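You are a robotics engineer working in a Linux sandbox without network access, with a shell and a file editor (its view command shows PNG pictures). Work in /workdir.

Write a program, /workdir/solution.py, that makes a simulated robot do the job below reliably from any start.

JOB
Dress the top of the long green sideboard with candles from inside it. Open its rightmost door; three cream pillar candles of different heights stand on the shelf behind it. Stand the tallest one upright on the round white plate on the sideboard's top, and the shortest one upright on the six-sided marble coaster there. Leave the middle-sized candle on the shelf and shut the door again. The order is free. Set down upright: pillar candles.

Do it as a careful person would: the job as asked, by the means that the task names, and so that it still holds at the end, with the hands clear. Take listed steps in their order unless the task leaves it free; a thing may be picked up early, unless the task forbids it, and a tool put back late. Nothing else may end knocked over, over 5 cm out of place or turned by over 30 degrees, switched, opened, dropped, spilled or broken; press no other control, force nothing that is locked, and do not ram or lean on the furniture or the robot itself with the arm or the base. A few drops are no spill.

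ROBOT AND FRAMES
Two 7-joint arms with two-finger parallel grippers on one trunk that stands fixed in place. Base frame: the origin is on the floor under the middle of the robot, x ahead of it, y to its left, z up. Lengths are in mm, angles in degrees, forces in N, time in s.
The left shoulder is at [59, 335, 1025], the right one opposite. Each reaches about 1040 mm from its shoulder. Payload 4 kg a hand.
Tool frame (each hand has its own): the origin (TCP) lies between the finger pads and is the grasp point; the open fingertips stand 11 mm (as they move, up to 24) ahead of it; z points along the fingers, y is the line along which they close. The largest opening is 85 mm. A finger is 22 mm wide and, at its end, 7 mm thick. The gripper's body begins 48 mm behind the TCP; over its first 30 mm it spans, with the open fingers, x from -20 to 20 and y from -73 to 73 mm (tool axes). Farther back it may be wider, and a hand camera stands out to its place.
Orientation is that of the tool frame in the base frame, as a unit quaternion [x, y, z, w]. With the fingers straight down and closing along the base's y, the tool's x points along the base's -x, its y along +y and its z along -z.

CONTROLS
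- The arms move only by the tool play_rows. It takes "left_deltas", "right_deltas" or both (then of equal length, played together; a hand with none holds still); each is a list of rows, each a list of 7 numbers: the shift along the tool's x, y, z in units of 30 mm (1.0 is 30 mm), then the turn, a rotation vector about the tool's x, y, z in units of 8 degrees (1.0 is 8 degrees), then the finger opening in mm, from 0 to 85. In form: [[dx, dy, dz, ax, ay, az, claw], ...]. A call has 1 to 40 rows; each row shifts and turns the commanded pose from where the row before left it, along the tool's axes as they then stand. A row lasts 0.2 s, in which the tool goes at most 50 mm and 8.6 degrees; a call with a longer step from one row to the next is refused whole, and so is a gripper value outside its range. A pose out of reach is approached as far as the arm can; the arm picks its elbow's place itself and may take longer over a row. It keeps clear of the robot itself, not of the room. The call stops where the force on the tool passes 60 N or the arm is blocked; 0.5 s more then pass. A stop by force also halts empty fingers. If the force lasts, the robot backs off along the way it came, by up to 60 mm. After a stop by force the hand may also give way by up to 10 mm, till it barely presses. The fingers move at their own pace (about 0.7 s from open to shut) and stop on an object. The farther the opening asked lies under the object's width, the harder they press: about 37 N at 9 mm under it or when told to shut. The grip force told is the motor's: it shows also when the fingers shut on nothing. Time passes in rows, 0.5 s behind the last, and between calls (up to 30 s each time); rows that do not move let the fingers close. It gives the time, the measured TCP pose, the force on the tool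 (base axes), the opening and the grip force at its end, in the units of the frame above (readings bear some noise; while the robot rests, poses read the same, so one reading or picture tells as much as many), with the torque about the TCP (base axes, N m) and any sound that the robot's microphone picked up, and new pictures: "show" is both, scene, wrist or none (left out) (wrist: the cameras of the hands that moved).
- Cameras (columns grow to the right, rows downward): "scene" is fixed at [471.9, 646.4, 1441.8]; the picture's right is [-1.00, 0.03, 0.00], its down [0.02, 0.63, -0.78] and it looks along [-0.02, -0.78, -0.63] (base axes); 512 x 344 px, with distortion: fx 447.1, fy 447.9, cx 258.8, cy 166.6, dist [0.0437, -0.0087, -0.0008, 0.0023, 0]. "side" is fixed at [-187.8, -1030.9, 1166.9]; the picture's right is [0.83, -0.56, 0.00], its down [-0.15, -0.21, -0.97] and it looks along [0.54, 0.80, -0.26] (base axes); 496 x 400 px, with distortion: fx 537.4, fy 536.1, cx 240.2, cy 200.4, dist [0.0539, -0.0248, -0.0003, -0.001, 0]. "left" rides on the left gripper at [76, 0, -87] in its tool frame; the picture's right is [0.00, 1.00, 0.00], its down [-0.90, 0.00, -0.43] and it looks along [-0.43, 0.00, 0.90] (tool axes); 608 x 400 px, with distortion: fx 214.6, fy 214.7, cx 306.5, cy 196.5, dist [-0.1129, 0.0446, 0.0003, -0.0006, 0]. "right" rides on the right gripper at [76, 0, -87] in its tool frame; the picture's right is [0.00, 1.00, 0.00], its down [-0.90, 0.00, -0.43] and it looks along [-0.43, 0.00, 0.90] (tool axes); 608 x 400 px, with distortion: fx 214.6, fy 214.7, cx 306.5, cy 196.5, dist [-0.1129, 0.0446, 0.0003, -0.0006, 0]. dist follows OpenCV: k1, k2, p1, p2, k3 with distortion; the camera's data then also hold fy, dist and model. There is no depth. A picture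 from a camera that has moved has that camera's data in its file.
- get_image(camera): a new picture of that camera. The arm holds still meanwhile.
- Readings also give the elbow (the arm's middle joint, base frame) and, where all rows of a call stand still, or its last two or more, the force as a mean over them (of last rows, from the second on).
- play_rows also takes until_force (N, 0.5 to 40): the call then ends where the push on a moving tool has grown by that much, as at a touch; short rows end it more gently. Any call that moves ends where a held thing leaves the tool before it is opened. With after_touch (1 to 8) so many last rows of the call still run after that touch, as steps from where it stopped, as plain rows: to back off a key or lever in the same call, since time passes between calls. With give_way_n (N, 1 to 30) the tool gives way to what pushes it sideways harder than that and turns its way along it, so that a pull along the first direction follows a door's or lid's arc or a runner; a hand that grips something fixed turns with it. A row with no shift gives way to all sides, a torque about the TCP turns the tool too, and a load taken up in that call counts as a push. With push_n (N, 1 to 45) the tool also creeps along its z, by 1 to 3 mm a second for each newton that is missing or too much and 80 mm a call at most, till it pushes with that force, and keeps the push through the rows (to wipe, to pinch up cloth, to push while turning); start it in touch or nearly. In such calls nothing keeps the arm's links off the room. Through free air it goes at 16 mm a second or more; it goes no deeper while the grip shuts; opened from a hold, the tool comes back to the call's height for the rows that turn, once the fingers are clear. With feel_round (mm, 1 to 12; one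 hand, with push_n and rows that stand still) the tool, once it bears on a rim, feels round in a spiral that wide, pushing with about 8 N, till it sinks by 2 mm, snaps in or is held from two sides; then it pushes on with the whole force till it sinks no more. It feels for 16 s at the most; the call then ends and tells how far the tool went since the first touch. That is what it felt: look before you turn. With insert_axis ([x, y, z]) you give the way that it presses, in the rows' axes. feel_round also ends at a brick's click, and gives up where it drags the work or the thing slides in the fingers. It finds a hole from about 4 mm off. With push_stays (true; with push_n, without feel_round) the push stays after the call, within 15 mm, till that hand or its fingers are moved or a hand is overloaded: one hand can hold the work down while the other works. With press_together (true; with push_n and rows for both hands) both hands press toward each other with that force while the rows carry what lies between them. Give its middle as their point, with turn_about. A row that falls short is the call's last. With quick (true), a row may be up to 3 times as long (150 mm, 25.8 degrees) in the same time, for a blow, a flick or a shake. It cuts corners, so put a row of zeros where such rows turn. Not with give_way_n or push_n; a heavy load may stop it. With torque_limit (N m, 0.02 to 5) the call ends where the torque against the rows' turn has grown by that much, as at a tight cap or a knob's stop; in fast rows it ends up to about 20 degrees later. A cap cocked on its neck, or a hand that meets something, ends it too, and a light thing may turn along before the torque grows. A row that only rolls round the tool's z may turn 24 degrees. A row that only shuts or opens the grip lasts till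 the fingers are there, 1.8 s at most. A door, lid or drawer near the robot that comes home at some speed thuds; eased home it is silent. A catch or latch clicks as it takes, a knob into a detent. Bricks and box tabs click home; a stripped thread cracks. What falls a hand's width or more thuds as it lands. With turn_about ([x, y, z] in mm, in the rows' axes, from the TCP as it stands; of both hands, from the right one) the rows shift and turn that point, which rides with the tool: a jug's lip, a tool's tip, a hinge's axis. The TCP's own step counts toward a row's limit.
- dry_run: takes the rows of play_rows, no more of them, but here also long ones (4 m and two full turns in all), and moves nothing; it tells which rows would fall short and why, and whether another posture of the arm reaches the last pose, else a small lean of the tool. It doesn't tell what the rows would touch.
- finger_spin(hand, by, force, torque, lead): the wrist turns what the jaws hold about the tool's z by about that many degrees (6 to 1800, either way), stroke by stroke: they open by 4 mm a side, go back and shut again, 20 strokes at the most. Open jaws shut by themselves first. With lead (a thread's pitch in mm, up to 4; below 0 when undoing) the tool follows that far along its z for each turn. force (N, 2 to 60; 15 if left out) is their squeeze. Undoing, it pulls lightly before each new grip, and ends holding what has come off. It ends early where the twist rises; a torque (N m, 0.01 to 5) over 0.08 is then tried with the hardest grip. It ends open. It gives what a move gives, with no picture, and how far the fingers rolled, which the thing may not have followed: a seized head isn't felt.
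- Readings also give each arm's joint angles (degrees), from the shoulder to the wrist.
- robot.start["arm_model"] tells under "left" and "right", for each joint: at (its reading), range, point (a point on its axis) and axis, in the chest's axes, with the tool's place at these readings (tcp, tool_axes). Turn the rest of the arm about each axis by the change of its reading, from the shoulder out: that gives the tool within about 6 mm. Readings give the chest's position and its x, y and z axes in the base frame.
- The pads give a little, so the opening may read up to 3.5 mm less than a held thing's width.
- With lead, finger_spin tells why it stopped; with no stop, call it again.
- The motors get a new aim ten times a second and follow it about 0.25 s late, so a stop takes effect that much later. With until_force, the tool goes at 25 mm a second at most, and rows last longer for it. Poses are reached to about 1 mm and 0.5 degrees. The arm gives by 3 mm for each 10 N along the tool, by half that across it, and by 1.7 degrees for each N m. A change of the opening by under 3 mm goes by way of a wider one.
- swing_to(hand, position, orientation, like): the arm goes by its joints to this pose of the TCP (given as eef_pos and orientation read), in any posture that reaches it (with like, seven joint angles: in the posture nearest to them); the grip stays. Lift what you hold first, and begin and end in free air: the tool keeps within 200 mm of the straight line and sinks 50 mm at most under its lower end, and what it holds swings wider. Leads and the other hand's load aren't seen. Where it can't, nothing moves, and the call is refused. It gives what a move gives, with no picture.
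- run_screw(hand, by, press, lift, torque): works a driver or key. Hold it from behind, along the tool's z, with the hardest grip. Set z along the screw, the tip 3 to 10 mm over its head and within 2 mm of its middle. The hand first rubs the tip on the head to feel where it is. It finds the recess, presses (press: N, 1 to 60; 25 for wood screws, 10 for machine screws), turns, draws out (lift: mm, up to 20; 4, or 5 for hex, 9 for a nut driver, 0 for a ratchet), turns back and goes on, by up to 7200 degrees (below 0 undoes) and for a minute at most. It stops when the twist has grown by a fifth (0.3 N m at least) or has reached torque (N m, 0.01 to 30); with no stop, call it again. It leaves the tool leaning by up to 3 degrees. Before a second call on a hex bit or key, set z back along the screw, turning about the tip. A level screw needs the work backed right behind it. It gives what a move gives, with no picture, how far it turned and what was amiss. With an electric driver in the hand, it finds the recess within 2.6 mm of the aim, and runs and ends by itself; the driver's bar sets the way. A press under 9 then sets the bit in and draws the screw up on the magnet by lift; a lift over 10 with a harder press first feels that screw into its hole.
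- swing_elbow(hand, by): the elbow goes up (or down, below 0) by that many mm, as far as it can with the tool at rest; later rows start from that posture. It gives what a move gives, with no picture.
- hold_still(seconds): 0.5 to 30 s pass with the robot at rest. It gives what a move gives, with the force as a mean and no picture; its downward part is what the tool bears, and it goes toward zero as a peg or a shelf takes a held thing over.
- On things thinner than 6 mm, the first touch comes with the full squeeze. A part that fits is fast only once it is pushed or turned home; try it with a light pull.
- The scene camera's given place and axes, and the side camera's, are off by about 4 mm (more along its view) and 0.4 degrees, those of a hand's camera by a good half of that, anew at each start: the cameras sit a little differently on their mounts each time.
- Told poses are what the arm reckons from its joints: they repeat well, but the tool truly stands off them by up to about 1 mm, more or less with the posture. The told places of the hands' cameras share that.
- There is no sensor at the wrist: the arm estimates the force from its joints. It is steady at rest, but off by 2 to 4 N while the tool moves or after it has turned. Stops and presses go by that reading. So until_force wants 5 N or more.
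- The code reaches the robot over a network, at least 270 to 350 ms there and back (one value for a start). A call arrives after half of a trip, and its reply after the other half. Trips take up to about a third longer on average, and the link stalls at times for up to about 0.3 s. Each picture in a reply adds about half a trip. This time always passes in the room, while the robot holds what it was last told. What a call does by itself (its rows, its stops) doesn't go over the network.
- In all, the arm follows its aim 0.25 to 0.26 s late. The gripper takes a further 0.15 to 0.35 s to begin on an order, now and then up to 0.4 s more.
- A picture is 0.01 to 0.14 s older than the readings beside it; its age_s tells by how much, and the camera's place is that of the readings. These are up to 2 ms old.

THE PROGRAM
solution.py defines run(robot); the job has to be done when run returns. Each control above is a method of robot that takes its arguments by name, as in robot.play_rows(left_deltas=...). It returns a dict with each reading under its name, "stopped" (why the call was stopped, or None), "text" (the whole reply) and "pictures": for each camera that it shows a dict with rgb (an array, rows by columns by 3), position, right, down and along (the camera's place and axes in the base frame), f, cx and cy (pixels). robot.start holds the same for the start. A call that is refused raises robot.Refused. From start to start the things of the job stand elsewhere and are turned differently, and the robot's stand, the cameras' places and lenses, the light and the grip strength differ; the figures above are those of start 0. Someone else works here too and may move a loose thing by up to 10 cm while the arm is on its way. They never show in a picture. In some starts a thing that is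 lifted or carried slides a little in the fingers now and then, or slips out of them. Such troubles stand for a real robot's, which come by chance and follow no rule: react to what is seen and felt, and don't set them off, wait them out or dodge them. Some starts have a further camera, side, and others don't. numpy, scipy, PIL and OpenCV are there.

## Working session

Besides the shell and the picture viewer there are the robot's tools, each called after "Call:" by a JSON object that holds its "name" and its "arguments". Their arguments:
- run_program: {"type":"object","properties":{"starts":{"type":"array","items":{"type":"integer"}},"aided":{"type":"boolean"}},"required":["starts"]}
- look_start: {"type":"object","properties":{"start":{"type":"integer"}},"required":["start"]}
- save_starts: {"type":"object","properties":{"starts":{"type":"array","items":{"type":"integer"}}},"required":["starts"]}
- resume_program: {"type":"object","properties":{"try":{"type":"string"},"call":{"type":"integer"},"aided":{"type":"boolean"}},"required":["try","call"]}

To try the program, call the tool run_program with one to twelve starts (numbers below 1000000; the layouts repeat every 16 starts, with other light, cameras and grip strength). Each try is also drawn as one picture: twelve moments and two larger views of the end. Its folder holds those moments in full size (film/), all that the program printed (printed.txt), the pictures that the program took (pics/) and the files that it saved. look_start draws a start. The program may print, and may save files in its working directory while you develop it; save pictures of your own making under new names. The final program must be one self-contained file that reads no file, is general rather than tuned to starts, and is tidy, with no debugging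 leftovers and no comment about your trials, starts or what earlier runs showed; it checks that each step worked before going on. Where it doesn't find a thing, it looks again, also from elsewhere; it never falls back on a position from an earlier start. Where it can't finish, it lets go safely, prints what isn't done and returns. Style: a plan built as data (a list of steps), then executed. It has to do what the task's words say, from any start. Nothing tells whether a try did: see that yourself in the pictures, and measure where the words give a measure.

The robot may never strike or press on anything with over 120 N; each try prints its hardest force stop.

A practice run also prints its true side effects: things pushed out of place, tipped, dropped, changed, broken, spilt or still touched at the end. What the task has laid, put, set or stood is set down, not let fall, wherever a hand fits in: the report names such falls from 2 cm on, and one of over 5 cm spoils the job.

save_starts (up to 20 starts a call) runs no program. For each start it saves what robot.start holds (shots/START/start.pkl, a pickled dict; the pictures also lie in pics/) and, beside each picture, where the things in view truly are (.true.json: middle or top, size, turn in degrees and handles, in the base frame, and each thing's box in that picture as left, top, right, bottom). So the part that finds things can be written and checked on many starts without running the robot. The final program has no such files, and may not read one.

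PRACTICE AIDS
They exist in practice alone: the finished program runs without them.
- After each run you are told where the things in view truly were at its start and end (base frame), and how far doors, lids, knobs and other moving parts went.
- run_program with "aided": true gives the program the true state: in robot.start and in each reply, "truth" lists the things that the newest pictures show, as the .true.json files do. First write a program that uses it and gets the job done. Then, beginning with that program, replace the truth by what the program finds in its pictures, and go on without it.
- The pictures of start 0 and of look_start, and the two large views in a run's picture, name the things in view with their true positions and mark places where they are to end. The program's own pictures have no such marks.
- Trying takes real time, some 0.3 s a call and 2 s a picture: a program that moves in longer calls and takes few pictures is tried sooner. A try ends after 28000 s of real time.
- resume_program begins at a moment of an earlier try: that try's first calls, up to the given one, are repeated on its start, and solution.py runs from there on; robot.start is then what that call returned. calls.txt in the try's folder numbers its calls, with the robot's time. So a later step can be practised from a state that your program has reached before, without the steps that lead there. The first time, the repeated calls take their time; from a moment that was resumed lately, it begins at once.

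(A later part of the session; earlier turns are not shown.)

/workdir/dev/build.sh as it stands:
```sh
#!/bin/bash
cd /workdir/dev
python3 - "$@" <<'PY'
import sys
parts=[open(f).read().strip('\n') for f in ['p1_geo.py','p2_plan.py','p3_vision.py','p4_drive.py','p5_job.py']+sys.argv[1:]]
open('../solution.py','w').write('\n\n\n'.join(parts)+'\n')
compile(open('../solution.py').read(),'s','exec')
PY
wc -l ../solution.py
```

```bash
cd /workdir/dev && ./build.sh && cmp ../solution.py bak/final_2.py && python3 ev.py 026; grep -n "door\|take_tab" ../runs/026_start225/log.txt | tail -26 | cut -c1-190 | head -16; echo; head -40 ../runs/026_start234/log.txt | cut -c1-150
```

```text
1708 ../solution.py
026_225 R(l m13 h-30 p18 r0 u60 g85) | FAILURE the tallest candle is not where it was seen before | R(r m6 h-15 p18 r0 u60 g85) | R(l m22 h15 p22 r0 u30 g85) | 103:slide short -0 1 -12 t2 z803 | 122:follow_arc<lead_door<shut_door heard: click | REFUSED | END cpu 28
026_234 R(r m22 h-15 p18 r0 u75 g85) | 70:slide tall -1 0 0 t2 z805 | R(l m22 h5 p22 r0 u30 g85) | 94:MOVED short [199 418 512]->[222 371 512] tilt0 | FAILURE the shortest candle is not where it was seen before | ROUTE none of 0 | ROUTE none of 0 | R(l m2 h-15 p22 r0 u42 g79) | 161:follow_arc<lead_door<shut_door heard: click | END cpu 26
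11:10 t=27.1 set_gap<take_tab<lead_door l [-23.5 466.3 739.7] e=1.2 F [-2 -1 0] gap 33.6 q [-2 53 -15 88 24 34 155]  
12:11 t=30.3 follow_arc<lead_door<open_door l [-112.4 452.4 739.5] e=1.6 F [2 -2 -0] gap 33.6 q [5 46 -8 106 23 22 138]  
13:12 t=32.9 follow_arc<lead_door<open_door l [-195.6 422.3 739.9] e=2.4 F [4 -4 2] gap 33.6 q [19 41 1 120 20 14 121]  
14:13 t=35.6 follow_arc<lead_door<open_door l [-272.3 376.6 739.5] e=2.4 F [5 -5 2] gap 33.6 q [37 39 8 128 12 10 104]  
15:14 t=38.2 follow_arc<lead_door<open_door l [-339.4 316.9 739.4] e=2.0 F [4 -3 3] gap 33.6 q [57 39 13 129 -2 12 91]  
16:15 t=40.9 follow_arc<lead_door<open_door l [-393.9 245.3 739.0] e=1.9 F [5 -3 4] gap 33.6 q [73 41 17 123 -9 21 74]  
17:16 t=43.6 follow_arc<lead_door<open_door l [-435.4 158.7 738.9] e=1.7 F [4 -2 1] gap 33.6 q [85 46 21 110 -16 34 58]  
18:17 t=45.2 set_gap<leave_door<lead_door l [-436.3 158.8 737.8] e=1.4 F [3 0 -0] gap 62.3 q [85 46 21 110 -16 34 58]  
19:18 t=47.9 leave_door<lead_door<open_door l [-440.2 148.4 811.2] e=1.2 F [2 -1 -0] gap 62.3 q [88 38 25 106 -13 45 55]  
20:19 look 4 left search<see_door<lead_door
115:110 t=262.6 set_gap<start_route<go_to_door l [41.5 402.5 831.2] e=0.6 F [-0 0 -1] gap 61.9 q [3 66 -39 111 -42 -84 33]  
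116:111 t=268.0 swing<start_route<go_to_door dq=1 l [-448.3 140.3 811.4]  F [1 2 -0] gap 61.9 q [44 55 -55 97 -129 -74 -5]  
118:112 look 38 left search<see_door<lead_door
119:113 t=270.8 take_tab<lead_door<shut_door l [-439.3 160.8 762.8] e=0.5 F [1 3 1] gap 61.9 q [44 58 -52 102 -124 -68 -8]  
120:114 t=273.8 take_tab<lead_door<shut_door l [-437.0 167.0 739.7] e=0.7 F [1 -2 1] gap 61.9 q [44 60 -50 103 -122 -65 -9]  
121:115 t=276.0 set_gap<take_tab<lead_door l [-432.3 165.6 740.0] e=4.9 F [8 -5 -0] gap 33.6 q [44 60 -50 103 -122 -65 -9]  

1 t=3.6 swing<take_post<search dq=3 l [-20.0 477.9 929.9]  F [-0 -0 1] gap 85.3 q [0 37 -20 82 11 47 158]  
2 look 1 left search<find_sideboard
3 t=12.2 swing<take_post<search dq=1 l [21.2 376.2 926.3]  F [-4 -4 -1] gap 85.3 q [2 40 -16 91 -41 21 24]  
4 look 2 left search<find_stands
5 t=16.5 swing<make_way<start_route dq=0 r [-120.9 -113.3 1021.2]  F [-0 0 1] gap 85.3 q [-44 33 -52 79 20 74 141]  
6 t=18.2 set_gap<start_route<go_to_door l [21.2 376.2 926.3]  F [-3 -4 -1] gap 62.4 q [2 40 -16 91 -41 21 24]  
7 t=22.9 swing<start_route<go_to_door dq=1 l [-34.7 466.5 813.5]  F [-5 -5 -4] gap 62.4 q [3 50 -27 80 31 49 -40]  
ROUTE left margin=12 cost=2 mass=0 gap=62 pitch=82 roll=0 seed=13 worth=11 angle=73 end [78 51 4 72 1 64 -149] cpu 3
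8 look 3 left search<see_door<lead_door
9 t=25.5 set_gap<take_post<search l [-34.7 466.5 813.6]  F [-5 -5 -4] gap 85.3 q [3 50 -27 80 31 49 -39]  
10 t=32.3 swing<take_post<search dq=0 l [-32.2 429.9 889.5]  F [-2 -2 -3] gap 85.3 q [2 47 -46 87 66 58 74]  
11 look 4 left search<see_door<lead_door
12 t=34.5 set_gap<lead_door<open_door l [-32.2 429.9 889.6]  F [-2 -2 -2] gap 62.4 q [2 47 -46 87 65 58 74]  
13 t=41.2 swing<lead_door<open_door dq=1 l [-34.9 466.5 813.4]  F [-4 -3 -3] gap 62.4 q [4 50 -25 80 30 49 -39]  
14 t=43.5 take_tab<lead_door<open_door l [-28.2 467.5 763.9] e=0.6 F [-5 -4 -2] gap 62.4 q [5 55 -23 80 31 44 -39]  
15 t=46.6 take_tab<lead_door<open_door l [-26.2 466.5 740.1] e=2.2 F [-5 -2 2] gap 62.4 q [6 57 -22 80 32 42 -40]  
16 t=48.7 set_gap<take_tab<lead_door l [-26.6 471.7 739.5] e=5.3 F [-5 2 1] gap 33.6 q [5 57 -22 80 32 42 -40]  
17 t=52.0 follow_arc<lead_door<open_door l [-110.8 460.6 739.5] e=7.2 F [-1 13 4] gap 33.6 q [12 50 -15 97 32 31 -60]  
18 t=54.7 follow_arc<lead_door<open_door l [-202.9 429.4 739.2] e=6.5 F [-8 22 10] gap 33.6 q [27 44 -7 109 28 25 -79]  
19 t=57.4 follow_arc<lead_door<open_door l [-280.8 383.9 739.3] e=4.8 F [-14 23 10] gap 33.6 q [42 42 -2 115 23 24 -97]  
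20 t=60.0 follow_arc<lead_door<open_door l [-351.1 322.3 739.3] e=5.0 F [-13 17 6] gap 33.6 q [57 43 2 113 14 27 -114]  
21 t=62.7 follow_arc<lead_door<open_door l [-407.9 246.3 739.3] e=7.9 F [-9 9 1] gap 33.6 q [69 46 3 104 8 35 -130]  
22 t=65.4 follow_arc<lead_door<open_door l [-445.2 169.6 739.2] e=2.1 F [-6 5 -2] gap 33.6 q [76 51 5 90 2 45 -141]  
23 t=67.7 follow_arc<lead_door<open_door l [-462.2 114.3 739.4] e=2.5 F [-1 5 -4] gap 33.6 q [80 56 6 78 -2 53 -148]  
24 t=69.7 set_gap<leave_door<lead_door l [-462.3 114.2 739.5] e=2.5 F [2 1 -1] gap 62.4 q [80 56 7 78 -2 53 -148]  
25 t=72.6 leave_door<lead_door<open_door l [-463.0 101.6 818.7] e=6.5 F [1 -1 -3] gap 62.4 q [81 49 7 74 -1 62 -147]  
26 look 5 left search<see_door<lead_door
27 t=74.8 set_gap<take_post<search l [-462.9 101.8 818.5] e=6.3 F [2 -1 -2] gap 85.3 q [81 49 7 74 -1 62 -147]  
28 t=83.2 swing<take_post<search dq=3 l [-409.4 110.6 899.3]  F [-0 -1 -2] gap 85.3 q [75 56 16 47 -12 96 -1]  
29 look 6 left search<see_door<lead_door
30 t=88.7 swing<take_post<search dq=1 l [-410.4 101.5 989.8]  F [3 3 2] gap 85.3 q [70 44 -9 53 13 90 75]  
31 look 7 left search<see_door<lead_door
32 t=93.8 swing<take_post<search dq=1 l [-6.9 384.1 648.5]  F [2 2 -1] gap 85.3 q [64 85 31 82 74 33 36]  
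33 t=95.5 swing<take_post<search dq=1 l [12.5 251.5 683.4]  F [4 3 -1] gap 85.3 q [66 80 32 78 85 24 27]  
34 look 8 left search<find_candles
35 t=101.6 swing<make_way<start_route dq=1 l [-156.8 245.5 772.7]  F [4 1 1] gap 85.3 q [80 56 32 104 74 14 32]  
36 t=104.8 swing<make_way<start_route dq=2 l [6.3 152.6 1088.1]  F [4 3 -1] gap 85.3 q [81 49 54 88 118 11 14]  
37 t=108.3 swing<make_way<start_route dq=1 l [198.4 787.7 1105.8]  F [1 -1 -3] gap 85.3 q [29 54 52 78 98 17 31]  
38 t=110.0 swing<make_way<start_route dq=2 l [173.8 944.0 1142.3]  F [2 -1 -3] gap 85.3 q [18 56 56 74 99 16 40]  
39 t=113.0 swing<start_route<run_errand dq=1 r [-83.2 299.0 813.6]  F [-1 -3 2] gap 85.3 q [-5 59 -41 81 5 38 106]  
```

```bash
cd /workdir && md5sum solution.py dev/bak/final_2.py && wc -l solution.py && python3 -c "import ast;ast.parse(open('solution.py').read());print('parses')" && grep -nE "open\(|truth|pickle|imwrite|\.save\(|np\.load|TODO|DEBUG|debug|trial|start [0-9]" solution.py; ls
```

```text
f3f779f0bad508cad8ba720be71b27eb  solution.py
f3f779f0bad508cad8ba720be71b27eb  dev/bak/final_2.py
1708 solution.py
parses
dev
pics
runs
shots
solution.py
start0
```

```bash
cd /workdir && sed -n 1,520p solution.py
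```

```text
"""Dress the green sideboard with two of the pillar candles that stand inside it.

Lengths are in mm and angles in degrees. All planning is done in the sideboard's own frame, which
is found from pictures: its origin lies on the floor under the hinge of the rightmost door, u points
into the sideboard, v to the left along its front and z up.
"""
from dataclasses import dataclass, replace

import cv2
import numpy as np
from scipy import ndimage
from scipy.spatial.transform import Rotation

HANDS = ("left", "right")
UP = np.array([0.0, 0.0, 1.0])

# The furniture's measures.
TOP_Z, TOP_FRONT, TOP_BACK = 760.0, 11.0, 460.0
SHELF_Z, SHELF_FRONT = 475.0, 85.0
DOOR_FACE, DOOR_WIDTH, DOOR_FOOT_Z, DOOR_TOP_Z = -5.0, 495.0, 232.0, 738.0
TAB_V, TAB_WIDTH, TAB_SPACING, TAB_LIP, TAB_LIP_Z = 467.0, 36.0, 77.0, -25.0, 729.0
PUSH_V = 350.0                              # where the fingers push on the door's face
CANDLE_RADIUS, CANDLE_MASS = 35.0, 0.0035   # the mass in kg for each mm of height
OPEN_GAP, TAB_GAP, CANDLE_SQUEEZE = 85.0, 62.0, 50.0

# Room kept free, as boxes (low corner, high corner) and upright cylinders (u, v, radius, foot, top).
CARCASS = [
    ((TOP_FRONT, -5, 717), (TOP_BACK, 2100, TOP_Z)),                    # top
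    ((12, -5, 0), (TOP_BACK, 9, TOP_Z)),                                # right wall
    ((0, 0, 622), (90, 36, 678)),                                       # upper hinge
    ((SHELF_FRONT, 0, 0), (TOP_BACK, 2100, SHELF_Z)),                   # shelf
    ((DOOR_FACE, 503, 0), (16, 2100, DOOR_TOP_Z)),                      # other doors
    ((TAB_LIP, 526, 726), (TOP_FRONT, 562, 742)),                       # next door's tab
    ((TOP_BACK - 15, -100, 0), (900, 2100, 2400)),                      # back and wall
    ((-320, -1600, 0), (700, -340, 1120)),                              # side table and its load
]
ORNAMENTS = [
    ((208, 216, TOP_Z), (336, 342, 1270)),                              # lamp
    ((190, 535, TOP_Z), (265, 600, 975)),                               # bowl's end with its tag
    ((110, 575, TOP_Z), (370, 700, 975)),
    ((50, 660, TOP_Z), (TOP_BACK, 1150, 975)),                          # bowl
    ((50, 1100, TOP_Z), (TOP_BACK, 2100, 1600)),                        # what stands beyond it
]
LAMPSHADE = (272, 279, 215, 1255, 1560)
DOOR = [((DOOR_FACE, 0, DOOR_FOOT_Z), (15, DOOR_WIDTH, DOOR_TOP_Z)),
        ((TAB_LIP, 449, 726), (10, 485, 742))]

# The robot's own trunk, in the base frame.
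TRUNK_BOXES = [((-92, -465, 695), (172, 465, 740)), ((-110, -110, 1520), (110, 110, 1800))]
TRUNK_POSTS = [(0, 0, 80, 0, 700), (-39, 0, 35, 740, 1800),
               (60, 330, 52, 740, 1040), (60, -330, 52, 740, 1040)]

# The hand as balls in the tool frame: x, y, z, radius, and how much of a jaw's travel each shares.
FINGER_BALLS = np.array([(x, side * y, z, r, side * share) for side in (-1, 1) for x in (-8, 8)
                         for y, z, r, share in ((46.5, 9, 4, 1), (46.5, -6, 4, 1), (52, -24, 7, 1),
                                                (67, -40, 8, 0.9))])
HAND_BALLS = np.array([(0, 56, -63, 17, 0.4), (0, -56, -63, 17, -0.4), (0, 54, -88, 17, 0),
                       (0, -54, -88, 17, 0), (0, 22, -68, 22, 0), (0, -22, -68, 22, 0),
                       (83, 10, -98, 22, 0), (83, -10, -98, 22, 0), (-40, 0, -102, 26, 0),
                       (60, 28, -153, 25, 0), (60, -28, -153, 25, 0), (60, 0, -153, 25, 0),
                       (0, 0, -112, 41, 0), (0, 0, -148, 41, 0), (0, 0, -184, 40, 0),
                       (0, 0, -220, 41, 0), (0, 0, -262, 48, 0), (0, 0, -309, 60, 0)])
UPPER_ARM = [(0.4, 56), (0.55, 56), (0.7, 56), (0.85, 62), (1.0, 72)]   # share of the link, radius
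FOREARM = [(0.2, 60), (0.4, 52), (0.6, 50), (0.8, 54)]
CAMERA_AT = np.array([76.0, 0.0, -87.0])
LINK_LOADS = np.array([5.05, 3.09, 1.13])   # kg that act at the ends of upper arm, forearm and hand
SHOULDER_TORQUE = 34.2                      # N m; with more than this to bear, the shoulder cannot lift


class Failure(Exception):
    """A step could not be done."""


# ---------------------------------------------------------------- geometry

def vectors(*parts):
    """Stack numbers or arrays, broadcast against each other, along a new last axis."""
    return np.stack(np.broadcast_arrays(*parts), -1).astype(float)


def grid(*spans):
    return np.stack(np.meshgrid(*spans, indexing="ij"), -1).reshape(-1, len(spans)).astype(float)


def span(middle, reach, step):
    return middle + step * np.arange(-round(reach / step), round(reach / step) + 1)


def length(v):
    return np.sqrt(np.einsum("...i,...i->...", v, v))


def direction(heading, pitch=0.0):
    """The unit vector with this heading, pitched down by this much."""
    h, p = np.radians(heading), np.radians(pitch)
    return vectors(np.cos(h) * np.cos(p), np.sin(h) * np.cos(p), -np.sin(p))


def about_z(angle):
    return np.stack([direction(angle), direction(angle + 90.0), direction(angle, -90.0)], -1)


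def tool_axes(heading, pitch, roll=0.0):
    """Tool axes whose fingers point that way; with no roll the camera rides on top."""
    heading, pitch, roll = np.broadcast_arrays(heading, pitch, roll)
    level = np.stack([direction(heading, pitch - 90.0), direction(heading - 90.0),
                      direction(heading, pitch)], -1)
    return level @ about_z(roll)


def turned(axes, v):
    return (axes @ np.asarray(v, float)[..., None])[..., 0]


def turn_between(a, b):
    """The rotation vector (radians, outer frame) that takes axes a to axes b."""
    return Rotation.from_matrix(b @ np.swapaxes(a, -1, -2)).as_rotvec()


@dataclass(frozen=True)
class Site:
    """Where the sideboard stands in the base frame."""
    x: float = 0.0
    y: float = 0.0
    yaw: float = 0.0

    @property
    def axes(self):
        return about_z(self.yaw)

    def to_base(self, points):
        return points @ self.axes.T + (self.x, self.y, 0.0)

    def from_base(self, points):
        return (np.asarray(points, float) - (self.x, self.y, 0.0)) @ self.axes


@dataclass(frozen=True)
class Candle:
    """An upright candle: the middle of its foot, and its height."""
    u: float
    v: float
    z: float
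    height: float

    @property
    def foot(self):
        return np.array([self.u, self.v, self.z])

    @property
    def inside(self):
        return 0 < self.z < DOOR_TOP_Z

    @property
    def fallen(self):
        return self.z == 0

    def ring(self, rise, grow=0.0):
        return self.foot + rise * UP + (CANDLE_RADIUS + grow) * direction(np.arange(0, 360, 20))

    def post(self, slack=0.0):
        return self.u, self.v, CANDLE_RADIUS - slack, self.z, self.z + self.height


@dataclass(frozen=True)
class Stand:
    """A flat thing to stand a candle on, and how far from its middle a candle may end."""
    radius: float
    corners: int
    rim_z: float
    thickness: float
    bed_z: float
    leeway: float


STANDS = {"plate": Stand(radius=100.0, corners=0, rim_z=TOP_Z + 21, thickness=3.0, bed_z=TOP_Z + 6, leeway=28.0),
          "coaster": Stand(radius=50.0, corners=6, rim_z=TOP_Z + 8, thickness=4.0, bed_z=TOP_Z + 8, leeway=16.0)}


def box_distance(points, boxes):
    """Distance from each point to the nearest box; below 0 inside one."""
    parts, nearest = np.moveaxis(points, -1, 0).astype(np.float32), np.float32(1e4)
    for low, high in boxes:
        out = [np.maximum(a - part, part - b) for part, a, b in zip(parts, low, high)]
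        outside = np.sqrt(sum(np.maximum(o, 0) ** 2 for o in out))
        nearest = np.minimum(nearest, outside + np.minimum(np.maximum.reduce(out), 0))
    return nearest


def post_distance(points, posts):
    """Distance from each point to the nearest upright cylinder; below 0 inside one."""
    (x, y, z), nearest = np.moveaxis(points, -1, 0), np.full(points.shape[:-1], 1e4)
    for u, v, radius, foot, top in posts:
        side, end = np.sqrt((x - u) ** 2 + (y - v) ** 2) - radius, np.maximum(foot - z, z - top)
        outside = np.sqrt(np.maximum(side, 0) ** 2 + np.maximum(end, 0) ** 2)
        nearest = np.minimum(nearest, outside + np.minimum(np.maximum(side, end), 0))
    return nearest


def ball_distance(points, balls):
    """Distance from each point to the nearest ball (rows of x, y, z, radius)."""
    flat, balls = points.reshape(-1, 3).astype(np.float32), balls.astype(np.float32)
    nearest = []
    for part in np.array_split(flat, len(flat) * len(balls) // 200_000 + 1):
        squares = (part ** 2).sum(1)[:, None] - 2 * part @ balls[:, :3].T + (balls[:, :3] ** 2).sum(1)
        nearest.append((np.sqrt(np.maximum(squares, 0)) - balls[:, 3]).min(1))
    return np.concatenate(nearest).reshape(points.shape[:-1])


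@dataclass(frozen=True)
class Room:
    """All that an arm has to keep clear of. A door angle of None leaves the door out."""
    site: Site
    door: object = 0.0
    posts: tuple = ()
    balls: object = None

    def trunk_distance(self, points):
        points = self.site.to_base(points)
        return np.minimum(box_distance(points, TRUNK_BOXES), post_distance(points, TRUNK_POSTS))

    def distance(self, points):
        nearest = np.minimum(box_distance(points, CARCASS + ORNAMENTS), self.trunk_distance(points))
        nearest = np.minimum(nearest, post_distance(points, (LAMPSHADE, *self.posts)))
        if self.door is not None:
            nearest = np.minimum(nearest, box_distance(points @ about_z(self.door), DOOR))
        if self.balls is not None:
            nearest = np.minimum(nearest, ball_distance(points, self.balls))
        return nearest


class Arm:
    """One arm's kinematics in the sideboard's frame, for many postures at once."""

    def __init__(self, start, hand, site):
        model = start["arm_model"][hand]
        axes = site.axes.T @ np.array(start["chest axes"]).T
        chest = site.from_base(start["chest position"])
        self.hand = hand
        self.home = np.array(model["at"], float)
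        self.low, self.high = np.array(model["range"], float).T
        self.points = np.array(model["point"]) @ axes.T + chest
        spins = np.array(model["axis"]) @ axes.T
        self.spins = spins / length(spins)[:, None]
        self.skews = np.cross(np.eye(3), self.spins[:, None])
        self.tcp = axes @ model["tcp"] + chest
        self.tool = Rotation.from_matrix(axes @ np.array(model["tool_axes"]).T).as_matrix()
        self.shoulder = self.points[1]
        self.wrist_back = length(self.tcp - self.points[5])
        self.span = length(self.points[3] - self.shoulder) + length(self.points[5] - self.points[3])

    def pose(self, q):
        """TCP, tool axes, joint places and Jacobian (metres, radians) of each posture."""
        angles = np.radians(q - self.home)[..., None, None]
        own = np.eye(3) + np.sin(angles) * self.skews + (1 - np.cos(angles)) * (self.skews @ self.skews)
        axes, places, spins = np.eye(3), [np.broadcast_to(self.points[0], (len(q), 3))], []
        for i, link in enumerate(np.diff(np.vstack([self.points, self.tcp]), axis=0)):
            axes = axes @ own[:, i]
            spins.append(axes @ self.spins[i])
            places.append(places[-1] + axes @ link)
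        tcp, joints, spins = places[-1], np.stack(places[:-1], 1), np.stack(spins, 1)
        jacobian = np.concatenate([np.cross(spins, tcp[:, None] - joints) / 1000, spins], 2)
        return tcp, axes @ self.tool, joints, jacobian.transpose(0, 2, 1)

    def approach(self, q, tcp, axes, rounds, damping=1e-5):
        """Move each posture to its pose by the least joint travel, as the arm itself does."""
        for _ in range(rounds):
            at, now, _, jacobian = self.pose(q)
            miss = np.hstack([(tcp - at) / 1000, turn_between(now, axes)])[..., None]
            back = jacobian.transpose(0, 2, 1)
            step = np.degrees(back @ np.linalg.solve(jacobian @ back + damping * np.eye(6), miss))[..., 0]
            q = q + step * np.minimum(1, 45 / (np.abs(step).max(1, keepdims=True) + 1e-9))
        return q

    def may_reach(self, tcp, axes):
        return length(tcp - self.wrist_back * axes[..., 2] - self.shoulder) < self.span

    def balls(self, pose, gap):
        """Middles (posture, ball, 3) and radii of the balls that cover fingers, hand and arm."""
        tcp, axes, joints, _ = pose
        local, radii = hand_balls(gap)
        links = [(joints[:, a] + share * (joints[:, b] - joints[:, a]), radius)
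                 for a, b, parts in ((1, 3, UPPER_ARM), (3, 5, FOREARM)) for share, radius in parts]
        middles = np.concatenate([tcp[:, None] + local @ axes.transpose(0, 2, 1),
                                  np.stack([middle for middle, _ in links], 1)], 1)
        return middles, np.r_[radii, [radius for _, radius in links]]

    def volume(self, postures, gap=OPEN_GAP, grow=0.0):
        """The room that these postures take up, as rows of x, y, z, radius."""
        middles, radii = self.balls(self.pose(np.atleast_2d(postures)), gap)
        radii = np.broadcast_to(radii + grow, middles.shape[:2])
        balls = np.concatenate([middles, radii[..., None]], 2).reshape(-1, 4)
        return balls[np.unique(np.round(balls / 25), axis=0, return_index=True)[1]]

    def strain(self, pose, mass):
        """The torque (N m) with which the shoulder bears the arm and a mass (kg) in its hand."""
        tcp, _, joints, jacobian = pose
        links = np.diff(np.concatenate([joints[:, 1::2], tcp[:, None]], 1), axis=1) / 1000
        lever = ((LINK_LOADS + np.reshape(mass, (-1, 1)))[..., None] * links).sum(1)
        return 9.81 * np.abs((np.cross(lever, UP) * jacobian[:, 3:, 1]).sum(1))

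    def margin(self, q, room, gap=OPEN_GAP, pose=None, mass=0.0):
        """How safe each posture is, in mm or their like: the least of its clearances and reserves."""
        pose = pose or self.pose(q)
        middles, radii = self.balls(pose, gap)
        clear = least_clearance(room.distance(middles) - radii)
        inside = np.minimum(q - self.low, self.high - q).min(1)
        return np.minimum.reduce([clear, 2.0 * (inside - 2.0), 15 * (SHOULDER_TORQUE - self.strain(pose, mass))])


def least_clearance(gaps):
    """The least gap of each row of balls; the fingers' place is known best, so theirs count more."""
    count = len(FINGER_BALLS)
    return np.minimum(2.5 * gaps[:, :count].min(1), gaps[:, count:].min(1))


def hand_balls(gap):
    balls = np.vstack([FINGER_BALLS, HAND_BALLS])
    local = balls[:, :3].copy()
    local[:, 1] -= balls[:, 4] * (OPEN_GAP - gap) / 2
    local[:, 2] += np.abs(balls[:, 4]) * (OPEN_GAP - gap) * 0.18
    return local, balls[:, 3]


# ---------------------------------------------------------------- planning

AMPLE = 22.0    # a margin beyond this makes a route no better
LEAST = 1.5     # a route with less margin is given up


class Routes:
    """A batch of candidate tool paths for one arm, each with the postures it leads through.

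    Every entry of `data` has one row per route. Routes branch over options, grow by straight legs
    and are dropped as soon as they come too near to anything.
    """

    def __init__(self, arm, **data):
        self.arm = arm
        self.data = {"margin": np.array([AMPLE]), "cost": np.zeros(1), "mass": np.zeros(1),
                     **{name: np.asarray(value, float)[None] for name, value in data.items()}}

    def __len__(self):
        return len(self.data["margin"])

    def __getitem__(self, name):
        return self.data[name]

    def __setitem__(self, name, value):
        self.data[name] = value

    def keep(self, which):
        self.data = {name: value[which] for name, value in self.data.items()}
        return self

    def branch(self, **options):
        for name, values in options.items():
            count = len(self)
            self.keep(np.repeat(np.arange(count), len(values)))
            self[name] = np.tile(np.asarray(values, float), count)
        return self

    def worth(self):
        return self["margin"] - self["cost"]

    def prune(self, count, *kinds):
        """Keep the best routes, taking in turn from each kind so that all kinds stay alive."""
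        self.keep(np.argsort(-self.worth(), kind="stable"))
        if kinds and len(self):
            kind = np.unique(np.column_stack([self[name] for name in kinds]), axis=0, return_inverse=True)[1]
            seen, rank = {}, []
            for k in kind.ravel():
                seen[k] = seen.get(k, -1) + 1
                rank.append(seen[k])
            self.keep(np.argsort(rank, kind="stable"))
        return self.keep(slice(count))

    def limit(self, margin):
        self["margin"] = np.minimum(self["margin"], margin)
        return self.keep(self["margin"] >= LEAST)

    def begin(self, tcp, axes, room, gap, seeds, rng):
        """Find postures for each route's first pose, from random seeds."""
        self["tcp"], self["axes"] = tcp, axes
        self.keep(self.arm.may_reach(tcp, axes))
        local, radii = hand_balls(gap)
        middles = self["tcp"][:, None] + local @ self["axes"].transpose(0, 2, 1)
        self.limit(least_clearance(room.distance(middles) - radii))
        if len(self):
            self.branch(seed=np.arange(seeds))
            q = rng.uniform((-90, 15, -100, 40, -170, -90, -170), (90, 90, 100, 120, 170, 90, 170), (len(self), 7))
            q = self.arm.approach(q, self["tcp"], self["axes"], 12, 2e-3)
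            q = self.arm.approach(q, self["tcp"], self["axes"], 4)
            self["q"] = (q + 180) % 360 - 180
            self.judge(room, gap)
        return self

    def judge(self, room, gap):
        """Weigh the present postures: clearance, joint limits, singularity and the held candle."""
        pose = self.arm.pose(self["q"])
        tcp, axes, _, jacobian = pose
        agility = np.sqrt(np.abs(np.linalg.eigvalsh(jacobian @ jacobian.transpose(0, 2, 1))[:, 0]))
        margin = np.minimum(self.arm.margin(self["q"], room, gap, pose, self["mass"]), 600 * (agility - 0.012))
        if "load" in self.data:
            held = tcp[:, None] + self["load"] @ axes.transpose(0, 2, 1)
            margin = np.minimum(margin, room.distance(held).min(1) - CANDLE_RADIUS)
        missed = (length(tcp - self["tcp"]) > 2) | (length(turn_between(axes, self["axes"])) > 0.02)
        return self.limit(np.where(missed, -1, margin))

    def go(self, tcp, axes, room, gap):
        """Add a straight leg to these poses."""
        if not len(self):
            return self
        self["goal"], self["goal axes"] = tcp, axes
        steps = max(length(tcp - self["tcp"]).max() / 25, length(turn_between(self["axes"], axes)).max() / 0.1)
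        for left in range(int(steps) + 1, 0, -1):
            turn = turn_between(self["axes"], self["goal axes"]) / left
            self["tcp"] = self["tcp"] + (self["goal"] - self["tcp"]) / left
            self["axes"] = Rotation.from_rotvec(turn).as_matrix() @ self["axes"]
            self["q"] = self.arm.approach(self["q"], self["tcp"], self["axes"], 2)
            self[f"posture {len(self.data)}"] = self["q"]
            if not len(self.judge(room, gap)):
                break
        return self

    def ranked(self):
        """The routes one by one as plain dicts, best first."""
        for i in np.argsort(-self.worth()):
            route = {name: value[i] for name, value in self.data.items()}
            postures = [value for name, value in route.items() if name.startswith("posture")]
            yield {**route, "hand": self.arm.hand, "worth": route["margin"] - route["cost"],
                   "postures": np.array(postures + [route["q"]])}


def best_first(batches):
    return sorted((route for routes in batches for route in routes.ranked()), key=lambda r: -r["worth"])


def joint_travel(a, b):
    """A measure of the work of swinging between postures; the big joints count most."""
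    return np.abs(a - b) @ (1.0, 1.0, 0.8, 0.8, 0.4, 0.5, 0.25)


def swing_margin(arm, a, b, room):
    """How much more margin than they need the straight joint paths from postures a to postures b have.

    A path may be as tight as its ends are, but has to gain room with the distance from them.
    """
    a, b = np.broadcast_arrays(np.atleast_2d(a), np.atleast_2d(b))
    steps = int(np.clip(joint_travel(a, b).max() / 4, 4, 70))
    shares = np.linspace(0, 1, steps + 1)
    least, alive = np.full(len(a), np.inf), np.arange(len(a))
    ends = [arm.margin(end, room)[:, None] for end in (a, b)]
    travel = joint_travel(a, b)[:, None]
    for offset in (2, 0, 1, 3):
        part = shares[offset::4]
        q = a[alive, None] + part[:, None] * (b - a)[alive, None]
        margin = arm.margin(q.reshape(-1, 7), room).reshape(len(alive), len(part))
        wanted = np.minimum(np.minimum(ends[0][alive] - 2 + part * travel[alive] * 0.7,
                                       ends[1][alive] - 2 + (1 - part) * travel[alive] * 0.7), AMPLE)
        least[alive] = np.minimum(least[alive], (margin - wanted).min(1))
        alive = alive[least[alive] >= 0]
        if not len(alive):
            break
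    return least


def find_swing(arm, start, goal, room, rng, direct=True):
    """Postures that lead an empty hand clear of everything from start to goal, or None."""
    if direct and swing_margin(arm, start, goal, room)[0] >= 0:
        return [goal]
    paths = [[[start]], [[goal]]]
    for spread in (15, 25, 40, 40, 60):
        vias = start + rng.uniform(-0.1, 1.1, (240, 1)) * (goal - start) + rng.normal(0, spread, (240, 7))
        vias = vias[arm.margin(vias, room) > AMPLE][:90]
        if not len(vias):
            continue
        reached = []
        for tree in paths:
            costs = np.array([joint_travel(path[-1], vias) + 0.3 * path_travel(path) for path in tree])
            nearest = [tree[i] for i in costs.argmin(0)]
            clear = swing_margin(arm, np.array([path[-1] for path in nearest]), vias, room) >= 0
            reached.append({i: nearest[i] + [vias[i]] for i in np.flatnonzero(clear)})
            tree.extend(reached[-1].values())
        joined = [reached[0][i] + reached[1][i][-2::-1] for i in reached[0] if i in reached[1]]
        if joined:
            return min(joined, key=path_travel)[1:]
    return None


def path_travel(path):
    return sum(joint_travel(a, b) for a, b in zip(path, path[1:]))


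def split_swing(arm, a, b):
    """Cut a swing into hops in which the tool keeps near its straight line, as swing_to demands."""
    shares = np.linspace(0, 1, 13)[:, None]
    tcp = arm.pose(a + shares * (b - a))[0]
    strays = length(tcp - (tcp[0] + shares * (tcp[-1] - tcp[0]))).max()
    if strays < 130 and tcp[:, 2].min() > min(tcp[0, 2], tcp[-1, 2]) - 30 and np.abs(b - a).max() < 150:
        return [b]
    return split_swing(arm, a, (a + b) / 2) + split_swing(arm, (a + b) / 2, b)


def door_pose(angle, pitch, roll, v=TAB_V, back=0.0):
    """The pose with the fingertips just before the door's face, round its tab or at another v, or back from there."""
    fingers = direction(0.0, pitch)
    corner = 21 * fingers + 11 * direction(0.0, pitch - 90.0)
    hold = vectors(DOOR_FACE - 5.5 - np.maximum(corner[..., 0], 11), v, TAB_LIP_Z + 10)
    return turned(about_z(angle), hold - back * fingers), tool_axes(angle, pitch, roll)


def widest_door(room):
    """The widest angle to which the door swings clear of the robot's trunk."""
    edge = vectors(np.array([TAB_LIP, DOOR_FACE, 15, 15]), np.array([485, DOOR_WIDTH, DOOR_WIDTH, DOOR_WIDTH]),
                   np.array([730, 730, 730, 400]))
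    angles = np.arange(0.0, 91.0)
    clear = room.trunk_distance(edge @ about_z(angles).transpose(0, 2, 1)).min(1) > 15
    return angles[np.cumprod(clear).sum() - 1]
```

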